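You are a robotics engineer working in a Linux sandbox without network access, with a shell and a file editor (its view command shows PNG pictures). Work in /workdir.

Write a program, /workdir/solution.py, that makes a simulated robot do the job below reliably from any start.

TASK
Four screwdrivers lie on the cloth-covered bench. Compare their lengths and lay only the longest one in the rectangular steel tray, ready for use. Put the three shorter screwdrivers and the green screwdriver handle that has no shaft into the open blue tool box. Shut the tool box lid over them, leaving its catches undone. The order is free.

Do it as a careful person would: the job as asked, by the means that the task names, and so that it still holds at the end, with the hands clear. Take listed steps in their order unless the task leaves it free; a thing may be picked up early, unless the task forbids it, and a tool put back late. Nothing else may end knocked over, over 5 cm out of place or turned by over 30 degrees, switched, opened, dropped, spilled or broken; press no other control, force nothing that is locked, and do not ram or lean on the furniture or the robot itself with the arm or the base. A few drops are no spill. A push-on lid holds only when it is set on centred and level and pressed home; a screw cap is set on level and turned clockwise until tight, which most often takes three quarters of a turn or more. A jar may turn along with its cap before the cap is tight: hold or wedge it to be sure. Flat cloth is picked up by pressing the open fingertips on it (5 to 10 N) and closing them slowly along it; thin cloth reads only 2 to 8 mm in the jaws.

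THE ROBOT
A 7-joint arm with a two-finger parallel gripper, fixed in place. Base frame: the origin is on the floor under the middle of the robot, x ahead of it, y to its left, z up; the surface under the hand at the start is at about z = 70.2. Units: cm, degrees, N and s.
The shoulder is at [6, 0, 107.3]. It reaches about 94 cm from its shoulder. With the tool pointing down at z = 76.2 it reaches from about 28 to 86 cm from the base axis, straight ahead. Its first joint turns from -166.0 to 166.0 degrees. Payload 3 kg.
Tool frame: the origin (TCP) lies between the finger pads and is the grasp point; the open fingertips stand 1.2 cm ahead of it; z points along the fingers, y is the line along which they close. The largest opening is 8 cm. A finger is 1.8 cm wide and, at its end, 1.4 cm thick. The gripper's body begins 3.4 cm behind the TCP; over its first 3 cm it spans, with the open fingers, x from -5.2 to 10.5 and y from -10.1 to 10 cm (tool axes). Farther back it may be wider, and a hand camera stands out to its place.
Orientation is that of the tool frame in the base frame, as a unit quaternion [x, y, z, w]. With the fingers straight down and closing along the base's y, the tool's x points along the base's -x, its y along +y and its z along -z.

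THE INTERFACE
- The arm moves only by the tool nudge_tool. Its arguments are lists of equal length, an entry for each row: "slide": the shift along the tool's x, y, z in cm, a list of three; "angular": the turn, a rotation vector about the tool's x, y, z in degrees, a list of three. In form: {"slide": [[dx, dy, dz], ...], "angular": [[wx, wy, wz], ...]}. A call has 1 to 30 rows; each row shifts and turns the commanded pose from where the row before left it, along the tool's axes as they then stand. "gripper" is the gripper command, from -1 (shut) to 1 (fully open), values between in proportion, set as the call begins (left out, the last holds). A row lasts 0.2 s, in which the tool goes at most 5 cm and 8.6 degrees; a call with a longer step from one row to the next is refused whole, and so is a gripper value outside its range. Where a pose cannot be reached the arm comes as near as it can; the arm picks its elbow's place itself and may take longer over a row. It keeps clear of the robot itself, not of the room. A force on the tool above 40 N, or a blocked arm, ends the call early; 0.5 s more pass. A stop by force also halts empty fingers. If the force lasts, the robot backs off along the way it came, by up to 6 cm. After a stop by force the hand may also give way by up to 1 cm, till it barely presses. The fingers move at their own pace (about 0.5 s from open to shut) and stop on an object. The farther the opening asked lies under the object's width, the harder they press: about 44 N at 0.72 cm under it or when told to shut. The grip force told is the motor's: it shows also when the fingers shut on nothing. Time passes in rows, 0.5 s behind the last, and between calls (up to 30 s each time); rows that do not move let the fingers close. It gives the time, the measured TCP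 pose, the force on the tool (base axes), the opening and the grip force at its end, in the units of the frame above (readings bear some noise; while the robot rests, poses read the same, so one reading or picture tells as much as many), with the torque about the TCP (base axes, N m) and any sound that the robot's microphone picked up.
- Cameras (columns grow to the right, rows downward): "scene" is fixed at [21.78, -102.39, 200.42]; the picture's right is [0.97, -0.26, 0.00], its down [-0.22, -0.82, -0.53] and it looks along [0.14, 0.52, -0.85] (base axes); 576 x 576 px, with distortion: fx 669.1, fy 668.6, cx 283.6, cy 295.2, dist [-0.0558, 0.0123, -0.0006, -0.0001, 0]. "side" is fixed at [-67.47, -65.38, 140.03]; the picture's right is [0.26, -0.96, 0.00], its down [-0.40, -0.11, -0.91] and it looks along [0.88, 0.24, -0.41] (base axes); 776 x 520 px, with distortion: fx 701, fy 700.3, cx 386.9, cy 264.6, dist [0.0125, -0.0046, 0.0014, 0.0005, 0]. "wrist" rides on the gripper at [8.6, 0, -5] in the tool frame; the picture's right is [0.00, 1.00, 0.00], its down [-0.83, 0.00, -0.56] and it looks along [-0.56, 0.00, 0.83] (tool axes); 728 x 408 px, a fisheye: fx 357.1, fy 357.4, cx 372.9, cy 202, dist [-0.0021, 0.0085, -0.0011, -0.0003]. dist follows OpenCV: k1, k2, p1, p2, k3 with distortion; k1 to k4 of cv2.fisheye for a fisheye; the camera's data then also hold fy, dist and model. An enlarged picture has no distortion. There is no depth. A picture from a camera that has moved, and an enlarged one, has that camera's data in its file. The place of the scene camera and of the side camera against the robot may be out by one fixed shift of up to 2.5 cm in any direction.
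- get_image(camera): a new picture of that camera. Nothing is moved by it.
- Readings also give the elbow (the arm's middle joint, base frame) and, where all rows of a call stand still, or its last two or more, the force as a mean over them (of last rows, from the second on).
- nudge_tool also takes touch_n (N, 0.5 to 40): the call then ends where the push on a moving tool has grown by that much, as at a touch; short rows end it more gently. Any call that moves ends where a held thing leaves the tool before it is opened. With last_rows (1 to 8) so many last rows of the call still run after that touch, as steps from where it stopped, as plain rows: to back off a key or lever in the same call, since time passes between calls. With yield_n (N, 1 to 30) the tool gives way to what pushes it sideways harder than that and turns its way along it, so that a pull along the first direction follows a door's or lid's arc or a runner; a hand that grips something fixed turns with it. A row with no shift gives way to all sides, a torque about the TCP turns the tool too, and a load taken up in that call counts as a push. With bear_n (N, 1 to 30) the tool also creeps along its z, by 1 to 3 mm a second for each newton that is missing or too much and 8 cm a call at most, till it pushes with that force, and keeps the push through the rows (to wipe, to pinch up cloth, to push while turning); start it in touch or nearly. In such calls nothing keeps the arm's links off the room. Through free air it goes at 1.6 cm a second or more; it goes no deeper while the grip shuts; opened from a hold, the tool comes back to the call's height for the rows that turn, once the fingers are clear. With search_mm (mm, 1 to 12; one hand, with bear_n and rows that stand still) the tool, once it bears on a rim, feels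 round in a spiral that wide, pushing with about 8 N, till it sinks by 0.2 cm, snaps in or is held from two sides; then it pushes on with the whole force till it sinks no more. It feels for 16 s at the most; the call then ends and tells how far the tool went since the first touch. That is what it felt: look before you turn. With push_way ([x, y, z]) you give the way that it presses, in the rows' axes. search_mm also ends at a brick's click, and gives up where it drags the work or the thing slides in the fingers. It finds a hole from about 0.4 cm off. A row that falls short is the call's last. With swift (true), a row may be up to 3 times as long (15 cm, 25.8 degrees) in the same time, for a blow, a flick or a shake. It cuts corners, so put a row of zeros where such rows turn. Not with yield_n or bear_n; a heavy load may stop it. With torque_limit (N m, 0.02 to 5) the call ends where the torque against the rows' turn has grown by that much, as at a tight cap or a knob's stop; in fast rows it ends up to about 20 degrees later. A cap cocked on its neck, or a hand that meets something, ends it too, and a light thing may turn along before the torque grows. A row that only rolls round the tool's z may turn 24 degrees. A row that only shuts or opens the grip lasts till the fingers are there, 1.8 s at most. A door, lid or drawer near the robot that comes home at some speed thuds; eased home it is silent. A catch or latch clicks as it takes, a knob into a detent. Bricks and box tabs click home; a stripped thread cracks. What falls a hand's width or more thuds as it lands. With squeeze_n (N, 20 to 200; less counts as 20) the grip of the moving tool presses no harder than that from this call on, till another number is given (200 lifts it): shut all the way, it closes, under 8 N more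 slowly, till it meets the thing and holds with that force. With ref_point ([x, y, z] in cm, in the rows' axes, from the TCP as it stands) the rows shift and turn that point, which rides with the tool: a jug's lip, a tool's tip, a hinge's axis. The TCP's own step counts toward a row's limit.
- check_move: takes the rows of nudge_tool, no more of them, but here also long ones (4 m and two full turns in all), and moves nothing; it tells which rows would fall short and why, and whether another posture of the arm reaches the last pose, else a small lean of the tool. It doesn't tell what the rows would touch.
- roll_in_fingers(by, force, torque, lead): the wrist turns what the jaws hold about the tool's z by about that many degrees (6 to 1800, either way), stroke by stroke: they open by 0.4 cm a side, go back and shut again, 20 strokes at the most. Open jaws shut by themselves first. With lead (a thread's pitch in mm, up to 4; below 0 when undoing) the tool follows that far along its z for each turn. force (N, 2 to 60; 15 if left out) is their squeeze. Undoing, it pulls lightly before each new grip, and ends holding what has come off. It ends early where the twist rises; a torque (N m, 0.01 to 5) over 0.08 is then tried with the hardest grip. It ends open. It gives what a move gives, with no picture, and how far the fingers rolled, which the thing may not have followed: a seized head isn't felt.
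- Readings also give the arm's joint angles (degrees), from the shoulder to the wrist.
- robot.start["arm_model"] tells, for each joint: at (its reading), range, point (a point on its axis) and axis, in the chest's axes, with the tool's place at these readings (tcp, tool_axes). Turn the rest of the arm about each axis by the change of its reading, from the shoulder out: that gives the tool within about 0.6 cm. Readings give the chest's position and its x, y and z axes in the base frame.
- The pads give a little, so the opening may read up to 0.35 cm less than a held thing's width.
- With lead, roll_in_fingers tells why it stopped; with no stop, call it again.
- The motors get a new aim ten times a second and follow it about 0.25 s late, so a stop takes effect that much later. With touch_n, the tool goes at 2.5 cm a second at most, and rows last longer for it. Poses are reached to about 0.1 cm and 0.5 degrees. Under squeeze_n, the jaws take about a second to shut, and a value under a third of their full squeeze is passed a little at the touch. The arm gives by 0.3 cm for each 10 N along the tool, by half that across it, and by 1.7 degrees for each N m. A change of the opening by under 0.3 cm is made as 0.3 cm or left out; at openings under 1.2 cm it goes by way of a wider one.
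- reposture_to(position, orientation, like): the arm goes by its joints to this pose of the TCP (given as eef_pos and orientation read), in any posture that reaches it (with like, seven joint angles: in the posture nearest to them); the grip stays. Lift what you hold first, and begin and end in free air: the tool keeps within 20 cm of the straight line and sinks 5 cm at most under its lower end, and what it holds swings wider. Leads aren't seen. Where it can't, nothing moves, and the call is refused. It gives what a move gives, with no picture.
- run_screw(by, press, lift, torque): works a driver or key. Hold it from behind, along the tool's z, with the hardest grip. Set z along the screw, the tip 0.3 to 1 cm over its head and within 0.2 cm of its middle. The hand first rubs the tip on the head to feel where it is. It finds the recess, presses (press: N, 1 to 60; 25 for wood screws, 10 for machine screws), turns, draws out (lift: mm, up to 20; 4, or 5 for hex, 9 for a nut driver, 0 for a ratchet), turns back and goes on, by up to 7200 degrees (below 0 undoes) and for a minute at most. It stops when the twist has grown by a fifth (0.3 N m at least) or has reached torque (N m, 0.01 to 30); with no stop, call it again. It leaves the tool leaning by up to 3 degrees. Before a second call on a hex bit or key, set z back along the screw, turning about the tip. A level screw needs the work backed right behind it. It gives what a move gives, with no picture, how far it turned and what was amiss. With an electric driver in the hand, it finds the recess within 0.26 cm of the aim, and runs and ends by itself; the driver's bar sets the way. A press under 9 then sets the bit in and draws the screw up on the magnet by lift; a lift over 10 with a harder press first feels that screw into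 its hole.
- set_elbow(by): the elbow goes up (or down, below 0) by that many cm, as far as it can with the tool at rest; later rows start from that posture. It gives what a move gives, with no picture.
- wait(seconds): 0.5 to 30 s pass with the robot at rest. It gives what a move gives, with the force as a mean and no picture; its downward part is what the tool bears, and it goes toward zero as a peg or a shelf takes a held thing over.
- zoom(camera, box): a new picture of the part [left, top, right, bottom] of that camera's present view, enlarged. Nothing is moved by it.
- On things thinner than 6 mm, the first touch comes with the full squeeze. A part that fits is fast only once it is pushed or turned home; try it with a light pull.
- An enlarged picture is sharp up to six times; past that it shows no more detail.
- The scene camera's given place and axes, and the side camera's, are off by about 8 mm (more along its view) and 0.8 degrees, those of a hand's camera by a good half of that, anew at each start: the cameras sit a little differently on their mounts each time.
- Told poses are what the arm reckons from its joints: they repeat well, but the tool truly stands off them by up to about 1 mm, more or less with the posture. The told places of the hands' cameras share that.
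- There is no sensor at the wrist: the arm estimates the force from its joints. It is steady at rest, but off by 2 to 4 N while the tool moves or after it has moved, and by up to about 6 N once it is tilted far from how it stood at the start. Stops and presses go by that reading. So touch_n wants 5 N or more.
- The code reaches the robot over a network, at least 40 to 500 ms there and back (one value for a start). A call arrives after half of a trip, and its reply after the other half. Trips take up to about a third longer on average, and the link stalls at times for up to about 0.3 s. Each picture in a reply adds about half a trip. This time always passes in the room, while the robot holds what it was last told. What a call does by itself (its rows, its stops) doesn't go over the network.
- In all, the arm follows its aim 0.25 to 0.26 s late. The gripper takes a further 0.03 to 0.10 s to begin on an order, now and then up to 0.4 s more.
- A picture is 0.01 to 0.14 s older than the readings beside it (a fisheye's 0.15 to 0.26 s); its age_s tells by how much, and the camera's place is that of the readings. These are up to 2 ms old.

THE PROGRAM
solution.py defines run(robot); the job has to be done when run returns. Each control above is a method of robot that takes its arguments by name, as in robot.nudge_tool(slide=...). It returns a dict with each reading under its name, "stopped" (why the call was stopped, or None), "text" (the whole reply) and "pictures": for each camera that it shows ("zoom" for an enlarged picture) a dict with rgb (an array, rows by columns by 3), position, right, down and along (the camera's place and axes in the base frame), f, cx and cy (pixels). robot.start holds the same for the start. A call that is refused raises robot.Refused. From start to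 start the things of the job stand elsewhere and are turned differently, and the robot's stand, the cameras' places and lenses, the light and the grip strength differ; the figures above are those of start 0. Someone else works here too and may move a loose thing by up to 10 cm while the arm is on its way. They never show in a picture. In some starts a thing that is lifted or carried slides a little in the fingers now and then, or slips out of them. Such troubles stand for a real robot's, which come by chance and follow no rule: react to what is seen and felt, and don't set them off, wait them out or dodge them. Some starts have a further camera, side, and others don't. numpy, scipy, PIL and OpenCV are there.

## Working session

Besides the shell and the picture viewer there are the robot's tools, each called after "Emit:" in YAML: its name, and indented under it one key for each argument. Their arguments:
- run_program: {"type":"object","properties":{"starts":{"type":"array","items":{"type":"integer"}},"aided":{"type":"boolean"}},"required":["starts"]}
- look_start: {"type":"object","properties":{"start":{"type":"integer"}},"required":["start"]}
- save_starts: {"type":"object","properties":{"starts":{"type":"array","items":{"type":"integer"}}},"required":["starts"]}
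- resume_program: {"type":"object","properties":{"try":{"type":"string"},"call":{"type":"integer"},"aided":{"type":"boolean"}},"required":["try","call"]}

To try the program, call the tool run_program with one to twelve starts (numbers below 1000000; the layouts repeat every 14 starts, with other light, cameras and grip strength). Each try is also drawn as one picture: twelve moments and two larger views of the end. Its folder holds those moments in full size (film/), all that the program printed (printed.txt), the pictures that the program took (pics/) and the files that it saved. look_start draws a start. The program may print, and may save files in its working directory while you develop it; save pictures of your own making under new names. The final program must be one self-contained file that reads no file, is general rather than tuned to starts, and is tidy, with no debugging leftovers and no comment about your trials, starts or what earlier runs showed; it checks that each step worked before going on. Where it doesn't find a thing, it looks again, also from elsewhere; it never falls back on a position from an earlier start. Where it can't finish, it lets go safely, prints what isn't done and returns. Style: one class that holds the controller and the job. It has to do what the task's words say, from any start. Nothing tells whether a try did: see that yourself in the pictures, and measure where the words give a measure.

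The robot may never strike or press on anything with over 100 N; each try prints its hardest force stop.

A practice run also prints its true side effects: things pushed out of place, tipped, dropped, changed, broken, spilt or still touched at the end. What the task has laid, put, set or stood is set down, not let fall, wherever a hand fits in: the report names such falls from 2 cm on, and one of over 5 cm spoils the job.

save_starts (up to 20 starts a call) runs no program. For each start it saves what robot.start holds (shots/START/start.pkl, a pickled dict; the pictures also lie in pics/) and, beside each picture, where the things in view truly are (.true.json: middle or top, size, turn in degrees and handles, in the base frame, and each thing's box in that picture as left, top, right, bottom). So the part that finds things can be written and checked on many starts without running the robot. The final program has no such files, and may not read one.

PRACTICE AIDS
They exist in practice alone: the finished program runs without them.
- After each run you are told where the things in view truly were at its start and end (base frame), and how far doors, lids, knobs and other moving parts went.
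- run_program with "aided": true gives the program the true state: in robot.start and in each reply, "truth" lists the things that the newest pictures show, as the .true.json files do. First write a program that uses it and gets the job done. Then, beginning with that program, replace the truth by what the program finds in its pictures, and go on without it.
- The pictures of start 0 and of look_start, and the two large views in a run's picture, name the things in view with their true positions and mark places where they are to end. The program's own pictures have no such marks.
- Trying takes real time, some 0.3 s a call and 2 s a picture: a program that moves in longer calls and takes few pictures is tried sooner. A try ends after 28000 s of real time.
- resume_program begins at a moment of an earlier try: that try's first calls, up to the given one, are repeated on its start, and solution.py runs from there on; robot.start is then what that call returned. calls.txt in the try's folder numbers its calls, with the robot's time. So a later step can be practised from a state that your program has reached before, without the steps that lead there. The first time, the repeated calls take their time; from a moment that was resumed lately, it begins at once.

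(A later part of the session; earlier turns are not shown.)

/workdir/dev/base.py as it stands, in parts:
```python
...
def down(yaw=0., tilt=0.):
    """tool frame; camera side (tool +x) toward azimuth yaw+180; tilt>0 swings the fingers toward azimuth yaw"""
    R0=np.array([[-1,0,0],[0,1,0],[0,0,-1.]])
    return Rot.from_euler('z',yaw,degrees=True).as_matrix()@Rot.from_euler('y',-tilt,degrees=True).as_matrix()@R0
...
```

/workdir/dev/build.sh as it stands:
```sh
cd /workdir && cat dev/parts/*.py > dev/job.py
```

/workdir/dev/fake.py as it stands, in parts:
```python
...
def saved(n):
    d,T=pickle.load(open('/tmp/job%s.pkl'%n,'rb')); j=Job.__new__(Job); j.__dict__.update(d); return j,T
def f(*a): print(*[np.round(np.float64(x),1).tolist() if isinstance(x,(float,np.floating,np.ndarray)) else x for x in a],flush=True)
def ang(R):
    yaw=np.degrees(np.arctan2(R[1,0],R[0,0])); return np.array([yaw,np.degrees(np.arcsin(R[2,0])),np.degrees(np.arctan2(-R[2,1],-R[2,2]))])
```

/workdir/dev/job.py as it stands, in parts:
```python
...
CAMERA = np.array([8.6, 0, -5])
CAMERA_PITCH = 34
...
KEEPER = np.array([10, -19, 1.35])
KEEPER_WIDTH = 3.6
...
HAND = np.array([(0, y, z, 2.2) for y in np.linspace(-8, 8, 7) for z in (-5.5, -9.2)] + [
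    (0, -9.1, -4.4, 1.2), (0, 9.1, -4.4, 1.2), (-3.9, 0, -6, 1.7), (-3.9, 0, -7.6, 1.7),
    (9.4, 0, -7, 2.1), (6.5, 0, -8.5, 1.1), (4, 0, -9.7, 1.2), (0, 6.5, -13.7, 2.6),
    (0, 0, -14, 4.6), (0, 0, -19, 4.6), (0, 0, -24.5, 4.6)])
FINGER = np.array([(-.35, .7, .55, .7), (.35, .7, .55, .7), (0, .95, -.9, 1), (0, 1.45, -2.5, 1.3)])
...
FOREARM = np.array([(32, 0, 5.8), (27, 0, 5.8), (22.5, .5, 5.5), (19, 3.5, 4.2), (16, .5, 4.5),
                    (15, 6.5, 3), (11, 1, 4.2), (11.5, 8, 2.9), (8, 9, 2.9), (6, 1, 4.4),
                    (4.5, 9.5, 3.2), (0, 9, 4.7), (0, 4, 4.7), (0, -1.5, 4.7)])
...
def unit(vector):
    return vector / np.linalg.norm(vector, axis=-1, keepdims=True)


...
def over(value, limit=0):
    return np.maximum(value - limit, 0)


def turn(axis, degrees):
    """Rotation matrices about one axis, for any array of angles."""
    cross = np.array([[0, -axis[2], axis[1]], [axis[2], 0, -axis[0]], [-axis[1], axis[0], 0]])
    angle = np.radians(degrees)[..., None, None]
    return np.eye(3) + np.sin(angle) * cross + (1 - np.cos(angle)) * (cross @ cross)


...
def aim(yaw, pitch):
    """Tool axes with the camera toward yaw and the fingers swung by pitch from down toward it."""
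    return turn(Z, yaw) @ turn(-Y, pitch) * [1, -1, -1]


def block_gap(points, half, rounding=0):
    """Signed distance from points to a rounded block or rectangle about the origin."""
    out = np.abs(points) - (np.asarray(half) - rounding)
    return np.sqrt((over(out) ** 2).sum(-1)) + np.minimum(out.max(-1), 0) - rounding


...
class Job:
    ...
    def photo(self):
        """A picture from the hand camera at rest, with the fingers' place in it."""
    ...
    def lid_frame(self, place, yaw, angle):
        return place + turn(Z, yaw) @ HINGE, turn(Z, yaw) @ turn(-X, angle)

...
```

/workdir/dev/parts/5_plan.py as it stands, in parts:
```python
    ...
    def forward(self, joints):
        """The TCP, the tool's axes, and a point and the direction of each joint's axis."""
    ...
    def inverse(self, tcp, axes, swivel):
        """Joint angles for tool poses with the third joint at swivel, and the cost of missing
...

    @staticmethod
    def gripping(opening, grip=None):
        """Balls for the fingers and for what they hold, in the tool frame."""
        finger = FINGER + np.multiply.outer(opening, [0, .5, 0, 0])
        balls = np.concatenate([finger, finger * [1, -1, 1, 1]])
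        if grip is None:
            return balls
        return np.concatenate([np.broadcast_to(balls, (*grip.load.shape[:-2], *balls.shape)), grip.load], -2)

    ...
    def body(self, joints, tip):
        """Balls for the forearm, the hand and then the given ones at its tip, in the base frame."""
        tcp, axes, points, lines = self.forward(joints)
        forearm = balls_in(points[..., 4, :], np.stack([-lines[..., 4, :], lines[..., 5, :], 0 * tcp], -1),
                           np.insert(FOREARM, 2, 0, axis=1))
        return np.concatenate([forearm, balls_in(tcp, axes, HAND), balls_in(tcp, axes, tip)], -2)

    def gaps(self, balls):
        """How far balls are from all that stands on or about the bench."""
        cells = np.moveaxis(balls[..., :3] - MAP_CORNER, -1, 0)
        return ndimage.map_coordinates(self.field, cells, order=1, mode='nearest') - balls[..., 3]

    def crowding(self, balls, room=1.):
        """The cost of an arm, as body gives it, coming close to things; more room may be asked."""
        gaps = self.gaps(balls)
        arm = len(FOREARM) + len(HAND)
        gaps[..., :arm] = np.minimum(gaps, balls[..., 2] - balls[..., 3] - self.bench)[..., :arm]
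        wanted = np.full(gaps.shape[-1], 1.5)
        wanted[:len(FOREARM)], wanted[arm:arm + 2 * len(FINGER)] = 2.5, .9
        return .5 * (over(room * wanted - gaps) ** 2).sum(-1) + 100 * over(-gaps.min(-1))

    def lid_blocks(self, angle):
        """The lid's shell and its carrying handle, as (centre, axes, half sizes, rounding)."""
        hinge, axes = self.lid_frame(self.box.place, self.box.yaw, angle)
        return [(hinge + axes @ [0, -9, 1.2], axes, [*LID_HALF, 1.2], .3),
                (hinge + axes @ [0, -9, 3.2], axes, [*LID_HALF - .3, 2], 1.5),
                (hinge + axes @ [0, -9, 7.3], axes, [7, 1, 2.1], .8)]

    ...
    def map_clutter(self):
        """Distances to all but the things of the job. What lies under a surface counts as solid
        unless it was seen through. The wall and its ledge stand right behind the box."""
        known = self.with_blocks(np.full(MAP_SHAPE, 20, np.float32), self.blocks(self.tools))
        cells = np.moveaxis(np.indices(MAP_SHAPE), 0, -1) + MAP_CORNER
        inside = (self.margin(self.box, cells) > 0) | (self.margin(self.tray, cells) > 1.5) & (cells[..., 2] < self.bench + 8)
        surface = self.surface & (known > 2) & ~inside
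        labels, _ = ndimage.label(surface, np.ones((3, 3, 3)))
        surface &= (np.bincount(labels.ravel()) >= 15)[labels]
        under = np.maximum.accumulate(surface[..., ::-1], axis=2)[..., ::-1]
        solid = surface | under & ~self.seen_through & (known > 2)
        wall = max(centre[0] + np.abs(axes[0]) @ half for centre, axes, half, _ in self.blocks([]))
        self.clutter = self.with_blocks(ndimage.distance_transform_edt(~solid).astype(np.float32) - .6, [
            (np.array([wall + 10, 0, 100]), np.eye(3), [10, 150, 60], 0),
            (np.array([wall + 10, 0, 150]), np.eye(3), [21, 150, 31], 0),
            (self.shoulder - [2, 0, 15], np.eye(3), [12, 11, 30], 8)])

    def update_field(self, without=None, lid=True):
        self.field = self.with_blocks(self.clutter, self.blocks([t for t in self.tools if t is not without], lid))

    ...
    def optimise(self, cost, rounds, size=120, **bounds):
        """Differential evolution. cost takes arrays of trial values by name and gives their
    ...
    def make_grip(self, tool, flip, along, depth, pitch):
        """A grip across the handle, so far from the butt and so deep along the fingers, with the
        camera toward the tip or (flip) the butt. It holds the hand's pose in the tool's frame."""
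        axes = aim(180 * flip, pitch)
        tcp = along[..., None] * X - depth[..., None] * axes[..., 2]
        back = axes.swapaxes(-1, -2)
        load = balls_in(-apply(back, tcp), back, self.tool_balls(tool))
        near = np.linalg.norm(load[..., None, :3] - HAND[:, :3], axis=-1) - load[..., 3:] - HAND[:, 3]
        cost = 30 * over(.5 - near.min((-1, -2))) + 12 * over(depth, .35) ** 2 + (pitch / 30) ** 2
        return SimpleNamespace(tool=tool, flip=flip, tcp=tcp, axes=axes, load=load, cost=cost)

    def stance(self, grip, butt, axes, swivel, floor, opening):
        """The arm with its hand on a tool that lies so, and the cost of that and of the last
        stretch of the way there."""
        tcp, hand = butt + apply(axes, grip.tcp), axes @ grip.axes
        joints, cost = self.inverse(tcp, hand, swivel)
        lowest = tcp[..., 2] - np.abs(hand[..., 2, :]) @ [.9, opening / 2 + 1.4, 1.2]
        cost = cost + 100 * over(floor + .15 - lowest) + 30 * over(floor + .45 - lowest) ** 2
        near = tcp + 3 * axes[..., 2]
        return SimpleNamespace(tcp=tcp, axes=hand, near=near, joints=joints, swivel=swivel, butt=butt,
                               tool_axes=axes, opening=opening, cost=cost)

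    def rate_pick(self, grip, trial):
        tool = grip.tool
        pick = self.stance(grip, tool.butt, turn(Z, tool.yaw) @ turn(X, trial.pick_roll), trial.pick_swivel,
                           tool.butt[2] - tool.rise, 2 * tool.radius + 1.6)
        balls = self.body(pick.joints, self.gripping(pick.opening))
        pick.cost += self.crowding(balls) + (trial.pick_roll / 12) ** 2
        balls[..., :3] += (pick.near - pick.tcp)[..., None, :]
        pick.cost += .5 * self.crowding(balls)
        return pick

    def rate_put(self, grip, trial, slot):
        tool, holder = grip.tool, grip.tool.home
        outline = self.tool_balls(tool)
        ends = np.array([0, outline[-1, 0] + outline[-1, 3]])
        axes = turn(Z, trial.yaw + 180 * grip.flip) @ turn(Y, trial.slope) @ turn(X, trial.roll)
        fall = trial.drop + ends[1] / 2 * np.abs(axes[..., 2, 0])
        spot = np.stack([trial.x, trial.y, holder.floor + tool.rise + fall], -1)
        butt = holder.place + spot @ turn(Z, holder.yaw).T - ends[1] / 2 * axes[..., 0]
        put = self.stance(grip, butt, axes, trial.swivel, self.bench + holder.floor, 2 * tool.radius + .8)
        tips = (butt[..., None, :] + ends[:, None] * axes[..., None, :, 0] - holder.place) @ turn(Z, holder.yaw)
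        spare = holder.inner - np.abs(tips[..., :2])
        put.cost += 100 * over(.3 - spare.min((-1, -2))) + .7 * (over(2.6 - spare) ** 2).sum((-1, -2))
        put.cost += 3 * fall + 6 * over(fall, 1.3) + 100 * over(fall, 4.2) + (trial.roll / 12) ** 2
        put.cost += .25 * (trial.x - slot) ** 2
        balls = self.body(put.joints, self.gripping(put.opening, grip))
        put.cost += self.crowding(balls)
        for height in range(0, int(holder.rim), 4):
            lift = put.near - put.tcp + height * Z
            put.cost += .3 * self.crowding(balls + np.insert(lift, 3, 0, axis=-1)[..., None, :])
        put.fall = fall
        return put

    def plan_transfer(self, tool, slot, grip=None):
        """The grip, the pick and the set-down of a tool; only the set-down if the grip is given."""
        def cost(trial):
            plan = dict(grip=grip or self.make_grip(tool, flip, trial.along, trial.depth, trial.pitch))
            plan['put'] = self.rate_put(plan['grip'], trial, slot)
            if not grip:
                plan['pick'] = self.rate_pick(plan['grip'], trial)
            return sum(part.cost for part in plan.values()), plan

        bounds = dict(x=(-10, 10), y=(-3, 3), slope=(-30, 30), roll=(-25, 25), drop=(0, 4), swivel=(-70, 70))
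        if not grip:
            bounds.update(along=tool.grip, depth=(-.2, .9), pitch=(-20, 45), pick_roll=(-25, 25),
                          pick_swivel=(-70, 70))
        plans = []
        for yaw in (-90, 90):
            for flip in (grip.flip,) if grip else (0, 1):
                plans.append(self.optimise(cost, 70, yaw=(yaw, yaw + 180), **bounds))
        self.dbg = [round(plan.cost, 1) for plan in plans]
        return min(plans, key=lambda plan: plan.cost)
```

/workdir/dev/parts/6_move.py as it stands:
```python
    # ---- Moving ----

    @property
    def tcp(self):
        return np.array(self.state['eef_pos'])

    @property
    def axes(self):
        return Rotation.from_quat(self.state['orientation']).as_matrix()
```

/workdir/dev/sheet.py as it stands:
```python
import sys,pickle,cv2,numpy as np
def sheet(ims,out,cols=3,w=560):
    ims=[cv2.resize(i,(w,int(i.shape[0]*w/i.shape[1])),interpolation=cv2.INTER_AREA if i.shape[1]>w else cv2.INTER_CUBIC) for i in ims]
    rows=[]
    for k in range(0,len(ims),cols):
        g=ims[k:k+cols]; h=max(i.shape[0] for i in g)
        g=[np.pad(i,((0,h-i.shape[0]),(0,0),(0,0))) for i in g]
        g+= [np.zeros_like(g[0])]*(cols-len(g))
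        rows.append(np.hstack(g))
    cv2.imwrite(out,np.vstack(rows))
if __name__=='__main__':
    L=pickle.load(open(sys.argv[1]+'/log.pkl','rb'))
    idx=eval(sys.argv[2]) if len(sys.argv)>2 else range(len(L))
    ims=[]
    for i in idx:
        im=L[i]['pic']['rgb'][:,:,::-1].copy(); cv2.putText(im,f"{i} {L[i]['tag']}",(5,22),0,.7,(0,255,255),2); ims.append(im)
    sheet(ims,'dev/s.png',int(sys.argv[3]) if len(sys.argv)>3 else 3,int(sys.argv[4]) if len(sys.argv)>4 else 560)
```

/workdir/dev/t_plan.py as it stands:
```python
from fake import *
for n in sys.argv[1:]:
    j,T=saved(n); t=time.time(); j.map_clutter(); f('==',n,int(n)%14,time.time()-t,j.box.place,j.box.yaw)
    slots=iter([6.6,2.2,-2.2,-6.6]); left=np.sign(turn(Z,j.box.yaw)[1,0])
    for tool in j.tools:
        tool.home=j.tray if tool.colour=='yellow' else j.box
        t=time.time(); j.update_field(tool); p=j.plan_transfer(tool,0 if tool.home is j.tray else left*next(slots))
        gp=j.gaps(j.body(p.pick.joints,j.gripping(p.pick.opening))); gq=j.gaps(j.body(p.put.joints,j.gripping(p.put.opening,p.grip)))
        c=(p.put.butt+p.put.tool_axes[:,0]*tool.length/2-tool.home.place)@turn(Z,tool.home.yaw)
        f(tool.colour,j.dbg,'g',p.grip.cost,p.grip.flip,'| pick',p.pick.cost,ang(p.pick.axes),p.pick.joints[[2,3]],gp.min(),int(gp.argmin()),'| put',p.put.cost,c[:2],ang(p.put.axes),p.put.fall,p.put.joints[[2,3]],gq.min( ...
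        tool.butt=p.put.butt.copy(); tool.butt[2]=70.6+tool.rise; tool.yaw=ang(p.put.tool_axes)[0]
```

View /workdir/dev/s.png

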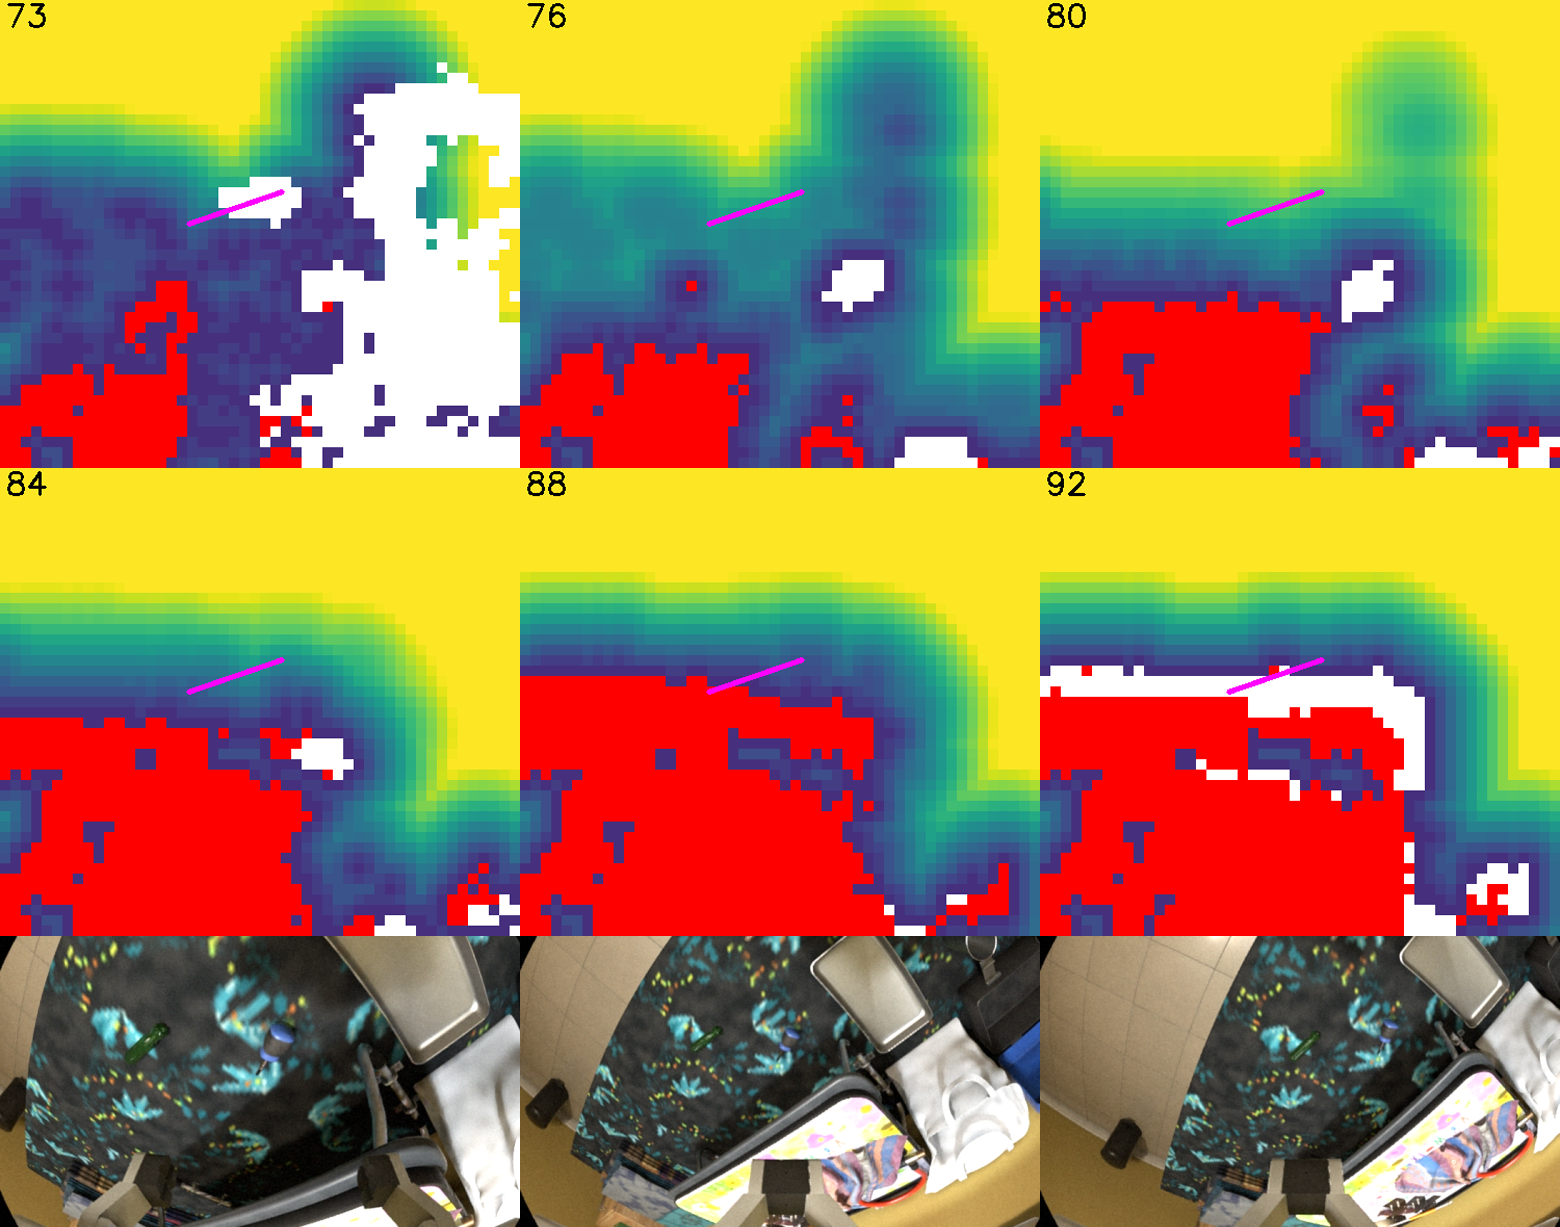

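```bash
cd /workdir && python3 - <<'E'
p='dev/parts/5_plan.py'; s=open(p).read()
s=s.replace('''        under = np.maximum.accumulate(surface[..., ::-1], axis=2)[..., ::-1]
        solid = surface | under & ~self.seen_through & (known > 2)
''','''        under = np.maximum.accumulate(surface[..., ::-1], axis=2)[..., ::-1]
        slab = ndimage.maximum_filter1d(surface, 5, origin=-2)
        overhang = np.maximum.accumulate(self.seen_through, axis=2)
        solid = surface | (slab | under & ~overhang) & ~self.seen_through & (known > 2)
''')
s=s.replace('''"""Distances to all but the things of the job. What lies under a surface counts as solid
        unless it was seen through. The wall and its ledge stand right behind the box."""''','''"""Distances to all but the things of the job. A surface is solid down to the bench, or a
        slab if there was a view under it. The wall and its ledge stand right behind the box."""''')
s=s.replace('''        wanted = np.full(gaps.shape[-1], 1.5)
        wanted[:len(FOREARM)], wanted[arm:arm + 2 * len(FINGER)] = 2.5, .9
        return .5 * (over(room * wanted - gaps) ** 2).sum(-1) + 100 * over(-gaps.min(-1))''','''        wanted = np.full(gaps.shape[-1], 1.7)
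        wanted[:len(FOREARM)], wanted[arm:arm + 2 * len(FINGER)] = 2.8, .9
        lack = over(room * wanted - gaps) ** 2
        return .4 * lack.sum(-1) + 3 * lack.max(-1) + 100 * over(-gaps.min(-1))''')
s=s.replace("put.cost += 3 * fall + 6 * over(fall, 1.3)","put.cost += 5 * fall + 4 * over(fall, 1.5)")
s=s.replace("12 * over(depth, .35) ** 2 + (pitch / 30) ** 2","8 * over(depth, .45) ** 2 + (pitch / 35) ** 2")
open(p,'w').write(s)
E
sh dev/build.sh; OMP_NUM_THREADS=1 python3 dev/t_plan.py 43 51 54 > /tmp/a.txt 2>&1 & sleep 1; OMP_NUM_THREADS=1 python3 dev/t_plan.py 48 49 52 > /tmp/b.txt 2>&1; wait; cat /tmp/a.txt /tmp/b.txt
```

```text
== 43 1 1.0 [83.9, -4.1, 70.2] 269.8
yellow [0.2, 0.6, 0.2, 0.2] g 0.0 1 | pick 0.0 [51.0, 0.0, 0.0] [-0.0, 141.2] 4.1 29 | put 0.2 [0.0, 0.0] [-168.8, 0.0, 0.1] 0.0 [0.0, 99.9] 1.7 46 t 9.7
brown [19.1, 24.8, 15.3, 8.0] g 1.5 1 | pick 0.4 [99.0, 2.7, -0.0] [1.6, 124.7] 1.4 42 | put 6.1 [-6.2, -0.1] [-168.9, 6.0, -9.9] 0.4 [-6.8, 60.1] 1.3 33 t 9.8
red [12.0, 13.0, 13.3, 3.2] g 1.0 1 | pick 0.1 [137.0, 5.4, -0.0] [-0.9, 135.2] 1.6 27 | put 2.2 [-1.6, -0.4] [-177.0, 8.4, -4.8] 0.3 [2.7, 55.1] 0.8 40 t 10.4
green [6.4, 5.5, 5.7, 5.7] g 2.0 1 | pick 0.1 [-179.9, 24.3, -0.1] [3.7, 93.0] 3.6 14 | put 3.4 [3.5, 0.9] [-17.5, 25.1, -0.6] 0.1 [36.4, 70.1] 1.1 31 t 9.2
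blue [7.2, 6.7, 8.4, 3.3] g 0.1 1 | pick 0.0 [95.2, 5.3, -1.8] [4.7, 46.4] 13.1 29 | put 3.1 [6.9, -4.2] [176.5, 5.4, 9.0] 0.0 [12.9, 61.9] 0.4 39 t 9.6
== 51 9 1.0 [80.1, 9.3, 70.2] 94.3
yellow [0.4, 0.3, 0.7, 0.3] g 0.0 1 | pick 0.0 [85.0, 5.7, -0.0] [-4.0, 157.8] 4.9 29 | put 0.2 [0.0, 0.0] [-25.3, 5.7, -0.2] 0.0 [0.9, 113.4] 1.7 42 t 8.4
brown [24.5, 33.1, 31.7, 23.4] g 1.5 1 | pick 0.1 [-100.0, -0.2, -0.0] [5.5, 140.6] 4.4 14 | put 21.7 [5.2, -0.4] [147.1, 22.5, 3.8] 2.8 [-2.0, 40.2] 1.3 28 t 7.0
red [22.1, 32.1, 29.7, 20.2] g 1.2 1 | pick 0.0 [-19.0, -3.7, -0.4] [1.7, 149.6] 2.1 42 | put 19.0 [1.5, -0.1] [151.0, 21.0, 2.9] 2.3 [-7.2, 39.9] 1.3 32 t 8.6
green [31.6, 32.4, 25.8, 27.1] g 1.6 0 | pick 0.1 [168.1, -7.6, 0.9] [-12.6, 106.9] 11.7 11 | put 24.1 [-2.1, 1.9] [149.6, 20.4, 3.0] 2.3 [-8.1, 40.0] 1.2 32 t 7.4
blue [18.2, 25.2, 19.9, 16.2] g 0.7 1 | pick 0.1 [66.8, -2.9, -4.0] [2.4, 119.8] 3.1 46 | put 15.4 [-6.9, 0.8] [149.0, 19.6, 4.8] 1.9 [-10.0, 39.8] 1.2 32 t 9.9
== 54 12 1.0 [83.9, -0.1, 70.2] 269.8
yellow [0.3, 0.6, 0.4, 0.3] g 0.0 0 | pick 0.0 [84.0, -2.1, -0.3] [-0.5, 138.2] 5.4 29 | put 0.3 [0.0, 0.0] [-64.7, -2.1, 0.3] 0.0 [-0.4, 118.4] 1.6 42 t 9.9
brown [16.2, 18.2, 15.5, 9.2] g 1.6 1 | pick 0.6 [-40.0, 4.3, 0.1] [8.4, 115.6] 3.9 28 | put 7.1 [-5.9, -0.2] [-166.1, 8.0, -13.0] 0.5 [10.3, 53.6] 1.3 33 t 9.8
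red [9.1, 8.9, 13.2, 3.3] g 1.2 1 | pick 0.1 [-92.0, 8.3, -0.1] [0.9, 137.9] 2.2 14 | put 2.0 [-1.1, -0.6] [-176.0, 10.1, -4.3] 0.2 [10.7, 52.6] 0.7 40 t 10.0
green [5.6, 5.9, 6.0, 6.0] g 1.6 0 | pick 0.5 [116.9, 23.5, 0.3] [-6.5, 82.4] 2.2 29 | put 3.6 [4.1, 1.3] [-16.9, 25.2, -0.5] 0.1 [15.6, 72.8] 1.1 32 t 10.3
blue [18.6, 7.6, 19.6, 11.0] g 1.9 1 | pick 2.2 [-34.1, 26.3, -8.8] [40.8, 42.5] 13.8 32 | put 3.5 [8.7, 0.4] [-32.2, 26.7, -6.8] 0.0 [0.7, 67.9] 0.3 43 t 10.5
== 48 6 1.0 [83.8, 5.2, 70.2] 269.9
yellow [0.4, 1.4, 0.4, 0.5] g 0.0 0 | pick 0.0 [-110.0, -4.8, -0.4] [-2.3, 154.0] 6.4 43 | put 0.4 [0.0, 0.0] [-157.0, -4.8, -0.2] 0.0 [-0.9, 93.6] 1.5 42 t 9.7
brown [21.3, 24.6, 15.5, 8.7] g 1.6 1 | pick 0.4 [-90.0, 4.0, -0.0] [-1.2, 134.4] 2.5 28 | put 6.7 [-6.0, -0.2] [-166.0, 7.2, -9.9] 0.4 [0.5, 54.1] 1.3 26 t 10.6
red [7.8, 12.0, 12.5, 6.3] g 1.7 1 | pick 0.7 [15.1, 13.2, -0.3] [3.0, 148.4] 1.3 32 | put 3.9 [-1.0, -1.4] [-179.9, 12.8, -1.2] 0.0 [10.6, 41.3] 0.4 40 t 10.5
green [6.2, 5.2, 5.9, 5.9] g 1.5 1 | pick 0.2 [-98.9, 20.5, -0.2] [5.2, 79.6] 5.0 28 | put 3.5 [3.7, 0.7] [-20.6, 21.7, -1.0] 0.1 [18.4, 72.1] 1.0 32 t 8.9
blue [107.2, 146.5, 102.3, 141.3] g 2.3 0 | pick 90.7 [-81.4, 26.5, 22.5] [11.0, 97.5] 0.0 28 | put 9.4 [7.6, -0.5] [-146.9, 10.5, 6.9] 1.5 [-5.3, 39.2] 1.4 39 t 9.6
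== 49 7 0.8 [81.1, 18.9, 70.2] 270.1
yellow [0.4, 0.4, 0.3, 0.3] g 0.0 0 | pick 0.0 [-122.0, 5.4, 0.0] [-0.5, 154.8] 4.2 11 | put 0.2 [0.0, 0.0] [-116.0, 5.4, -0.2] 0.0 [1.9, 121.2] 1.6 46 t 9.0
brown [15.1, 13.9, 15.1, 8.7] g 1.7 1 | pick 1.3 [-98.0, 6.3, 0.0] [-1.1, 142.2] 0.5 46 | put 5.8 [-5.9, -0.1] [-166.9, 9.0, -8.3] 0.3 [11.6, 52.1] 1.4 33 t 9.7
red [21.7, 125.5, 23.0, 128.8] g 1.9 0 | pick 4.6 [179.6, -19.6, -1.1] [0.3, 146.5] 0.9 30 | put 15.1 [-1.8, -2.2] [25.9, -12.8, 5.3] 0.7 [-1.7, 42.7] 0.3 14 t 9.0
green [3.1, 3.5, 5.9, 5.9] g 1.5 0 | pick 0.1 [109.1, 19.1, -0.2] [0.1, 73.8] 9.3 11 | put 1.5 [2.6, 0.6] [21.7, 19.4, 0.3] 0.0 [5.8, 79.3] 1.1 43 t 8.9
blue [3.8, 2.9, 6.4, 3.1] g 0.3 1 | pick 0.2 [153.3, 16.0, -4.8] [7.5, 100.2] 1.7 38 | put 2.4 [7.6, -0.9] [-25.7, 17.1, -5.3] 0.1 [0.5, 75.6] 0.8 45 t 10.8
== 52 10 1.4 [84.0, -7.9, 70.2] 270.2
yellow [0.4, 0.4, 0.4, 0.4] g 0.0 1 | pick 0.0 [90.0, 1.7, -0.0] [-1.2, 150.0] 4.6 29 | put 0.4 [0.0, -0.0] [71.2, 1.7, -0.2] 0.0 [-1.5, 80.9] 1.4 46 t 9.3
brown [17.4, 20.4, 24.7, 8.3] g 1.7 1 | pick 0.8 [119.0, 7.2, -0.0] [1.5, 116.7] 5.5 30 | put 5.8 [-5.7, -0.1] [169.0, 10.2, -9.3] 0.4 [4.5, 54.9] 1.4 32 t 10.2
red [12.4, 11.4, 13.5, 5.2] g 0.9 1 | pick 0.1 [-176.0, 4.9, -0.0] [-2.5, 131.8] 6.4 31 | put 4.2 [-2.3, -0.6] [164.9, 11.5, -2.9] 0.6 [-3.3, 48.5] 0.5 39 t 10.6
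green [16.8, 16.2, 19.6, 15.8] g 1.6 1 | pick 5.6 [-161.0, -0.0, 10.1] [-2.2, 32.8] 5.5 32 | put 8.5 [3.9, -2.8] [-160.8, 9.1, -1.6] 0.7 [2.7, 42.8] 0.9 32 t 9.7
blue [14.3, 10.2, 9.1, 7.1] g 0.3 1 | pick 0.1 [166.2, -2.6, 3.6] [-0.8, 43.7] 19.1 11 | put 6.7 [7.4, -0.3] [-151.5, 9.8, 7.4] 1.0 [3.1, 40.5] 0.5 39 t 9.8
```

```bash
cd /workdir && python3 - <<'E'
p='dev/parts/5_plan.py'; s=open(p).read()
s=s.replace("return SimpleNamespace(tool=tool, flip=flip, tcp=tcp, axes=axes, load=load, cost=cost)","return SimpleNamespace(tool=tool, flip=flip, along=along, tcp=tcp, axes=axes, load=load, cost=cost)")
a=s.index("    def rate_pick("); b=s.index("    def rate_put(")
s=s[:a]+'''    def rate_pick(self, grip, roll, skew, swivel):
        """The stance for a pick, rolled about the handle and skew to it; the fingers square it up."""
        tool, slant = grip.tool, np.radians(np.abs(skew))
        axes = turn(Z, tool.yaw + skew) @ turn(X, roll)
        butt = tool.butt + grip.along[..., None] * (turn(Z, tool.yaw)[:, 0] - axes[..., 0])
        opening = np.minimum(2 * tool.radius / np.cos(slant) + 1.8 * np.tan(slant) + 1.6, 7.9)
        pick = self.stance(grip, butt, axes, swivel, tool.butt[2] - tool.rise, opening)
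        balls = self.body(pick.joints, self.gripping(opening, grip))
        pick.cost += self.crowding(balls) + (roll / 12) ** 2 + np.abs(skew) * tool.length / 50 + (skew / 15) ** 2
        balls[..., :3] += (pick.near - pick.tcp)[..., None, :]
        pick.cost += .5 * self.crowding(balls)
        pick.choice = roll, skew, swivel
        return pick

'''+s[b:]
s=s.replace("lowest = tcp[..., 2] - np.abs(hand[..., 2, :]) @ [.9, opening / 2 + 1.4, 1.2]","dip = np.abs(hand[..., 2, :])\n        lowest = tcp[..., 2] - dip @ [.9, 1.4, 1.2] - dip[..., 1] * opening / 2")
s=s.replace("self.rate_pick(plan['grip'], trial)","self.rate_pick(plan['grip'], trial.pick_roll, trial.skew, trial.pick_swivel)")
s=s.replace("                          pick_swivel=(-70, 70))","                          skew=(-35, 35), pick_swivel=(-70, 70))")
a=s.index("        balls = np.concatenate([finger, finger"); b=s.index("    @staticmethod\n    def tool_balls")
s=s[:a]+'''        parts = [finger, finger * [1, -1, 1, 1]] + ([grip.load] if grip else [])
        shape = np.broadcast_shapes(*(part.shape[:-2] for part in parts))
        return np.concatenate([np.broadcast_to(part, shape + part.shape[-2:]) for part in parts], -2)

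'''+s[b:]
s=s.replace("finger = FINGER + np.multiply.outer(opening, [0, .5, 0, 0])","finger = FINGER + np.multiply.outer(opening, [[0, .5, 0, 0]])")
s+='''    def plan_hover(self, grip, stance):
        """A pose over a stance with a free way down, from which the camera sees the handle."""
        ends = stance.butt + np.outer([-1.5, grip.tool.handle + 2.5], stance.tool_axes[:, 0])

        def cost(trial):
            offset = np.stack([trial.x, trial.y, trial.z], -1)
            way = stance.near + offset[..., None, :] * np.linspace(.25, 1, 4)[:, None]
            joints, strain = self.inverse(way, stance.axes, stance.swivel)
            balls = self.body(joints, self.gripping(stance.opening, grip))
            rays = (ends - way[..., -1:, :]) @ stance.axes - CAMERA
            off_axis = np.degrees(np.arctan2(-rays[..., 0], rays[..., 2])) - CAMERA_PITCH
            hidden = over(np.abs(off_axis + 2), 24) ** 2 + over(60 * np.abs(unit(rays)[..., 1]), 25) ** 2
            total = (strain + self.crowding(balls)).mean(-1) + .1 * self.crowding(balls[..., -1, :, :], 2)
            total += .05 * hidden.sum(-1) + .03 * ((offset - 9 * Z) ** 2).sum(-1)
            return total, dict(tcp=way[..., -1, :], joints=joints[..., -1, :])

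        return self.optimise(cost, 15, 30, x=(-14, 14), y=(-14, 14), z=(2, 16))

    def plan_look(self, point, distance, bearing):
        """Joint angles for a clear view down on a point, from about that bearing."""
        def cost(trial):
            lean = turn(Z, trial.bearing) @ turn(Y, trial.lean)
            axes = lean @ aim(trial.spin, CAMERA_PITCH + 5)
            sight = point + np.linspace(8, distance, 12)[:, None] * lean[..., None, :, 2]
            joints, strain = self.inverse(sight[..., -1, :] - axes @ CAMERA, axes, trial.swivel)
            total = strain + self.crowding(self.body(joints, self.tip()), 2)
            total += 5 * over(2 - self.gaps(np.insert(sight, 3, 0, axis=-1))).sum(-1)
            total += .003 * np.abs(joints - self.state['joint angles']).sum(-1)
            return total + 20 * np.linalg.norm(lean[..., 2] - wanted, axis=-1) ** 2, dict(joints=joints)

        wanted = (turn(Z, bearing) @ turn(Y, 12))[:, 2]
        return self.optimise(cost, 25, 50, bearing=(0, 360), lean=(0, 50), spin=(0, 360), swivel=(-40, 40)).joints

    def plan_lid(self):
        """How to pinch one of the lid's keepers by its ends and lead it down. The keeper swivels
        between the fingers, so the hand's pitch is free along the arc."""
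        def arc(trial, count):
            share = np.linspace(0, 1, count)
            angles = self.box.lid + np.multiply.outer(trial.end - self.box.lid, share)
            pitch = np.stack([trial.first, trial.middle, trial.last], -1) @ [
                (1 - share) ** 2, 2 * share * (1 - share), share ** 2]
            hinge, lid = self.lid_frame(self.box.place, self.box.yaw, angles)
            axes = aim(self.box.yaw + facing, pitch)
            return hinge + lid @ (KEEPER * [side, 1, 1]) - .7 * axes[..., 2], axes, angles, lid

        def cost(trial):
            tcp, axes, angles, lid = arc(trial, 7)
            folded = over((axes[..., 2] * -lid[..., 1]).sum(-1) + .15)
            order = [0, *range(7), 6]
            tcp, axes, angles = tcp[..., order, :], axes[..., order, :, :], angles[..., order]
            tcp[..., [0, -1], :] -= 5 * axes[..., [0, -1], :, 2]
            joints, strain = self.inverse(tcp, axes, trial.swivel[..., None])
            balls = self.body(joints, self.gripping(KEEPER_WIDTH + 2))
            arm = balls[..., :len(FOREARM) + len(HAND), :]
            to_lid = np.min([block_gap((arm[..., :3] - centre[..., None, :]) @ turned, half, rounding)
                             for centre, turned, half, rounding in self.lid_blocks(angles)], 0) - arm[..., 3]
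            each = strain + self.crowding(balls, 1.3) + 8 * over(1.5 - to_lid.min(-1)) ** 2
            total = each.mean(-1) + each.max(-1) + 200 * folded.max(-1) + trial.end
            total += .01 * np.ptp(joints, axis=-2).sum(-1) + ((trial.first - trial.last) / 60) ** 2
            whole = arc(trial, 30) if trial.end.ndim == 0 else [None] * 3
            return total, dict(start=joints[..., 0, :], tcp=whole[0], axes=whole[1], end=trial.end)

        plans = []
        for side in (-1, 1):
            for facing in (-90, 90):
                plans.append(self.optimise(cost, 35, 40, first=(-40, 80), middle=(-40, 80), last=(-40, 80),
                                           end=(0, 50), swivel=(-50, 50)))
        self.dbg = [round(plan.cost, 1) for plan in plans]
        return min(plans, key=lambda plan: plan.cost)

    def plan_way(self, goal):
        """Joint angles to pass through on the way to a goal: straight there, or by way of poses
        that are raised and drawn in over either end. A load is kept low."""
        ends = np.array([self.state['joint angles'], goal])
        tcp, axes = self.forward(ends)[:2]
        shifts = np.array([(up, back) for up in (0, 4, 8, 13, 19, 26, 34) for back in (0, 9, 20)])
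        inward = unit((self.shoulder - tcp) * [1, 1, 0])
        spots = tcp[:, None] + shifts[:, :1] * Z + shifts[:, 1:] * inward[:, None]
        stops = self.inverse(spots, axes[:, None], ends[:, 2:3])[0]
        stops[:, 0] = ends

        def rate(first, second):
            joints = np.linspace(*np.broadcast_arrays(first, second), 20, axis=-2)
            balls = self.body(joints, self.tip())
            height = (balls[..., 2] - balls[..., 3]).min(-1) - self.bench
            each = self.crowding(balls, 2) + over(6 - height) ** 2 + over(joints[..., 3], 162)
            length = np.linalg.norm(np.diff(balls[..., -1, :3], axis=-2), axis=-1).sum(-1)
            total = each.max(-1) + each.mean(-1) + length * (.03 + .003 * bool(self.held) * height.mean(-1))
            return total, self.gaps(balls).min(-1)

        legs = rate(ends[0], stops[0]), rate(stops[0][:, None], stops[1]), rate(stops[1], ends[1])
        total = legs[0][0][:, None] + legs[1][0] + legs[2][0]
        i, j = np.unravel_index(total.argmin(), total.shape)
        gaps = np.concatenate([legs[0][1][i], legs[1][1][i, j], legs[2][1][j]])
        self.dbg = shifts[i], shifts[j], total.min(), gaps.min()
        if gaps.min() < min(gaps[0] - .3, 0):
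            raise RuntimeError('there is no free way')
        return [ends[0], stops[0, i], stops[1, j], ends[1]]

'''
open(p,'w').write(s)
E
cat >> dev/parts/6_move.py <<'E'
    def tip(self):
        return self.gripping(self.state['gripper_width'], self.held)

    def command(self, control, **arguments):
        """Run one control and return why it stopped, if it did. A load that is gone is an error."""
        try:
            self.state = control(**arguments)
        except self.robot.Refused as refusal:
            raise RuntimeError(f'a move was refused ({refusal})') from None
        if self.held and self.state['gripper_width'] < self.held.tool.rise:
            tool, self.held = self.held.tool, None
            tool.butt = np.append(self.tcp[:2], self.bench + tool.rise)
            raise RuntimeError('it slipped out of the fingers')
        return self.state['stopped']

    def set_fingers(self, opening, squeeze=200):
        self.command(self.robot.nudge_tool, slide=[[0, 0, 0]], angular=[[0, 0, 0]],
                     gripper=float(np.clip(opening / 4 - 1, -1, 1)), squeeze_n=squeeze)
        self.command(self.robot.wait, seconds=.5)
        return self.state['gripper_width']

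    def travel(self, goal):
        """Go to joint angles through free air."""
        way = self.plan_way(goal)
        for first, second in zip(way, way[1:]):
            pieces = int(np.ceil(over(np.abs(second - first) / ([45] * 6 + [150]), .005).max()))
            for joints in np.linspace(first, second, pieces + 1)[1:]:
                tcp, axes = self.forward(joints)[:2]
                stopped = self.command(self.robot.reposture_to, position=tcp.tolist(), like=joints.tolist(),
                                       orientation=Rotation.from_matrix(axes).as_quat().tolist())
                if stopped:
                    raise RuntimeError(f'the arm was stopped on its way ({stopped})')

    def glide(self, points, axes, touch, stride=1.5):
        """Move the TCP along straight lines till it's at the last point or feels a push of touch
        newtons. Returns how far it ends from that point."""
        at, facing = self.tcp, self.axes
        slides, turns = [], []
        for point, wanted in zip(points, np.broadcast_to(axes, (len(points), 3, 3))):
            twist = Rotation.from_matrix(facing.T @ wanted).as_rotvec(degrees=True)
            rows = int(max(np.linalg.norm(point - at) / stride, np.linalg.norm(twist) / 5)) + 1
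            for _ in range(rows):
                slides.append(((point - at) @ facing / rows).tolist())
                turns.append((twist / rows).tolist())
                facing = facing @ Rotation.from_rotvec(twist / rows, degrees=True).as_matrix()
            at = point
        for first in range(0, len(slides), 30):
            if self.command(self.robot.nudge_tool, slide=slides[first:first + 30],
                            angular=turns[first:first + 30], touch_n=touch):
                break
        return np.linalg.norm(self.tcp - at)

    def lookout(self, bearing, radius, height, outward, spin=0):
        """A picture from high over the bench, with the camera turned outward from straight down."""
        axes = aim(bearing + spin + 180, CAMERA_PITCH - outward)
        place = np.append(self.shoulder[:2], self.bench + height) + radius * turn(Z, bearing)[:, 0]
        self.travel(self.inverse(place - axes @ CAMERA, axes, 0.)[0])
        return self.photo()

    def look_at(self, point, distance, bearing):
        self.travel(self.plan_look(point, distance, bearing))
        return self.photo()

    def bearing(self, point):
        return np.degrees(np.arctan2(*(point - self.shoulder)[1::-1]))

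E
cat > dev/t_plan.py <<'E'
from fake import *
def at(j,q,w):
    p,R=j.forward(q)[:2]; j.state={'joint angles':q,'gripper_width':w,'eef_pos':p,'orientation':Rot.from_matrix(R).as_quat()}
def way(j,q,tag):
    t=time.time()
    try: j.plan_way(q)
    except RuntimeError as e: print('!!!',e)
    f('      way',tag,*j.dbg,'t',time.time()-t); at(j,q,j.state['gripper_width'])
for n in sys.argv[2:]:
    j,T=saved(n); t=time.time(); j.map_clutter(); f('==',n,int(n)%14,time.time()-t,j.box.place,j.box.yaw)
    slots=iter([6.6,2.2,-2.2,-6.6]); left=np.sign(turn(Z,j.box.yaw)[1,0]); at(j,np.array([-72,10,0,110,0,55,-72.]),0)
    for tool in j.tools:
        tool.home=j.tray if tool.colour=='yellow' else j.box; slot=0 if tool.home is j.tray else left*next(slots)
        if tool.colour not in sys.argv[1] and 'all' not in sys.argv[1]:
            tool.yaw=tool.home.yaw+90*(tool.home is j.box); tool.butt=tool.home.place+turn(Z,tool.home.yaw)@[slot,0,.4+tool.rise]-turn(Z,tool.yaw)[:,0]*tool.length/2; continue
        t=time.time(); j.update_field(tool); p=j.plan_transfer(tool,slot)
        gp=j.gaps(j.body(p.pick.joints,j.gripping(p.pick.opening))); gq=j.gaps(j.body(p.put.joints,j.gripping(p.put.opening,p.grip)))
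        c=(p.put.butt+p.put.tool_axes[:,0]*tool.length/2-tool.home.place)@turn(Z,tool.home.yaw)
        f(tool.colour,j.dbg,'g',p.grip.cost,p.grip.flip,'| pick',p.pick.cost,np.array(p.pick.choice),ang(p.pick.axes)[:2],gp.min(),int(gp.argmin()),'| put',p.put.cost,c[:2],ang(p.put.axes),p.put.fall,p.put.joints[[2,3]],gq.min(),int(gq.argmin()),'t',time.time()-t)
        if 'way' in sys.argv[1]:
            h=j.plan_hover(p.grip,p.pick); j.state['gripper_width']=p.pick.opening; f('      hover',h.cost,h.tcp-p.pick.near); way(j,h.joints,'pick'); j.held=p.grip
            h=j.plan_hover(p.grip,p.put); f('      hover',h.cost,h.tcp-p.put.near); way(j,h.joints,'put'); j.held=None
        tool.butt=p.put.butt.copy(); tool.butt[2]=70.6+tool.rise; tool.yaw=ang(p.put.tool_axes)[0]
    if 'lid' in sys.argv[1]:
        j.update_field(); t=time.time(); q=j.plan_look(j.box.place+3*Z,32,180); f('look',q,j.forward(q)[0],j.gaps(j.body(q,j.tip())).min(),time.time()-t); way(j,q,'look')
        j.update_field(lid=False); t=time.time(); p=j.plan_lid(); f('lid',j.dbg,p.end,p.tcp[0],p.tcp[-1],ang(p.axes[0]),ang(p.axes[15]),ang(p.axes[-1]),p.start,time.time()-t)
        j.update_field(); way(j,p.start,'lid')
E
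cat > dev/par.sh <<'E'
# usage: par.sh script arg "set1" "set2"
cd /workdir; export OMP_NUM_THREADS=1; sh dev/build.sh
python3 $1 "$2" $3 > /tmp/a.txt 2>&1 & sleep 2; python3 $1 "$2" $4 > /tmp/b.txt 2>&1; wait; cat /tmp/a.txt /tmp/b.txt
E
sh dev/par.sh dev/t_plan.py "blue way lid" "43 51 54" "48 49 52"
```

```text
== 43 1 1.0 [83.9, -4.1, 70.2] 269.8
blue [4.4, 6.2, 7.2, 2.9] g 0.1 1 | pick 0.1 [3.1, -0.1, -0.4] [95.2, 6.4] 13.3 29 | put 2.7 [7.2, -3.1] [-167.1, 7.3, 8.0] 0.1 [13.8, 57.1] 0.3 39 t 10.4
      hover 0.0 [0.0, 0.0, 9.0]
      way pick [0.0, 0.0] [13.0, 9.0] 0.8 12.2 t 0.2
      hover 0.1 [-0.1, -0.0, 9.0]
      way put [0.0, 20.0] [4.0, 9.0] 7.4 3.4 t 0.3
look [6.6, 50.9, 1.2, 60.0, -34.3, 82.1, -44.9] [80.4, -1.2, 95.7] 5.2 0.3
      way look [0.0, 0.0] [0.0, 0.0] 0.5 4.7 t 0.2
Traceback (most recent call last):
  File "/workdir/dev/t_plan.py", line 26, in <module>
    j.update_field(lid=False); t=time.time(); p=j.plan_lid(); f('lid',j.dbg,p.end,p.tcp[0],p.tcp[-1],ang(p.axes[0]),ang(p.axes[15]),ang(p.axes[-1]),p.start,time.time()-t)
                                                ~~~~~~~~~~^^
  File "/workdir/dev/job.py", line 757, in plan_lid
    plans.append(self.optimise(cost, 35, 40, first=(-40, 80), middle=(-40, 80), last=(-40, 80),
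                 ~~~~~~~~~~~~~^^^^^^^^^^^^^^^^^^^^^^^^^^^^^^^^^^^^^^^^^^^^^^^^^^^^^^^^^^^^^^^^^
  File "/workdir/dev/job.py", line 599, in optimise
    costs = rate(pool)[0]
            ~~~~^^^^^^
  File "/workdir/dev/job.py", line 596, in rate
    return cost(SimpleNamespace(**dict(zip(bounds, np.moveaxis(low + trials * (high - low), -1, 0)))))
  File "/workdir/dev/job.py", line 742, in cost
    tcp[..., [0, -1], :] -= 5 * axes[..., [0, -1], :, 2]
ValueError: operands could not be broadcast together with shapes (480,2,3) (2,480,3) (480,2,3) 
== 48 6 1.0 [83.8, 5.2, 70.2] 269.9
blue [39.5, 90.6, 42.6, 80.0] g 3.1 0 | pick 24.7 [8.2, 18.1, 24.1] [-60.6, 43.2] 0.0 43 | put 11.7 [6.0, 0.1] [-24.1, 23.6, -6.8] 1.7 [27.1, 73.6] 1.1 43 t 11.1
      hover 2.6 [-5.2, -0.5, 4.0]
      way pick [0.0, 0.0] [19.0, 20.0] 10.9 1.9 t 0.2
      hover 0.6 [-2.0, -0.1, 9.1]
      way put [19.0, 20.0] [0.0, 9.0] 17.8 1.9 t 0.3
look [12.4, 41.4, 3.1, 78.7, -45.6, 67.3, -51.6] [79.2, 8.1, 95.5] 5.1 0.3
      way look [8.0, 0.0] [0.0, 0.0] 0.5 3.4 t 0.2
Traceback (most recent call last):
  File "/workdir/dev/t_plan.py", line 26, in <module>
    j.update_field(lid=False); t=time.time(); p=j.plan_lid(); f('lid',j.dbg,p.end,p.tcp[0],p.tcp[-1],ang(p.axes[0]),ang(p.axes[15]),ang(p.axes[-1]),p.start,time.time()-t)
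                                                ~~~~~~~~~~^^
  File "/workdir/dev/job.py", line 757, in plan_lid
    plans.append(self.optimise(cost, 35, 40, first=(-40, 80), middle=(-40, 80), last=(-40, 80),
                 ~~~~~~~~~~~~~^^^^^^^^^^^^^^^^^^^^^^^^^^^^^^^^^^^^^^^^^^^^^^^^^^^^^^^^^^^^^^^^^
  File "/workdir/dev/job.py", line 599, in optimise
    costs = rate(pool)[0]
            ~~~~^^^^^^
  File "/workdir/dev/job.py", line 596, in rate
    return cost(SimpleNamespace(**dict(zip(bounds, np.moveaxis(low + trials * (high - low), -1, 0)))))
  File "/workdir/dev/job.py", line 742, in cost
    tcp[..., [0, -1], :] -= 5 * axes[..., [0, -1], :, 2]
ValueError: operands could not be broadcast together with shapes (480,2,3) (2,480,3) (480,2,3) 
```

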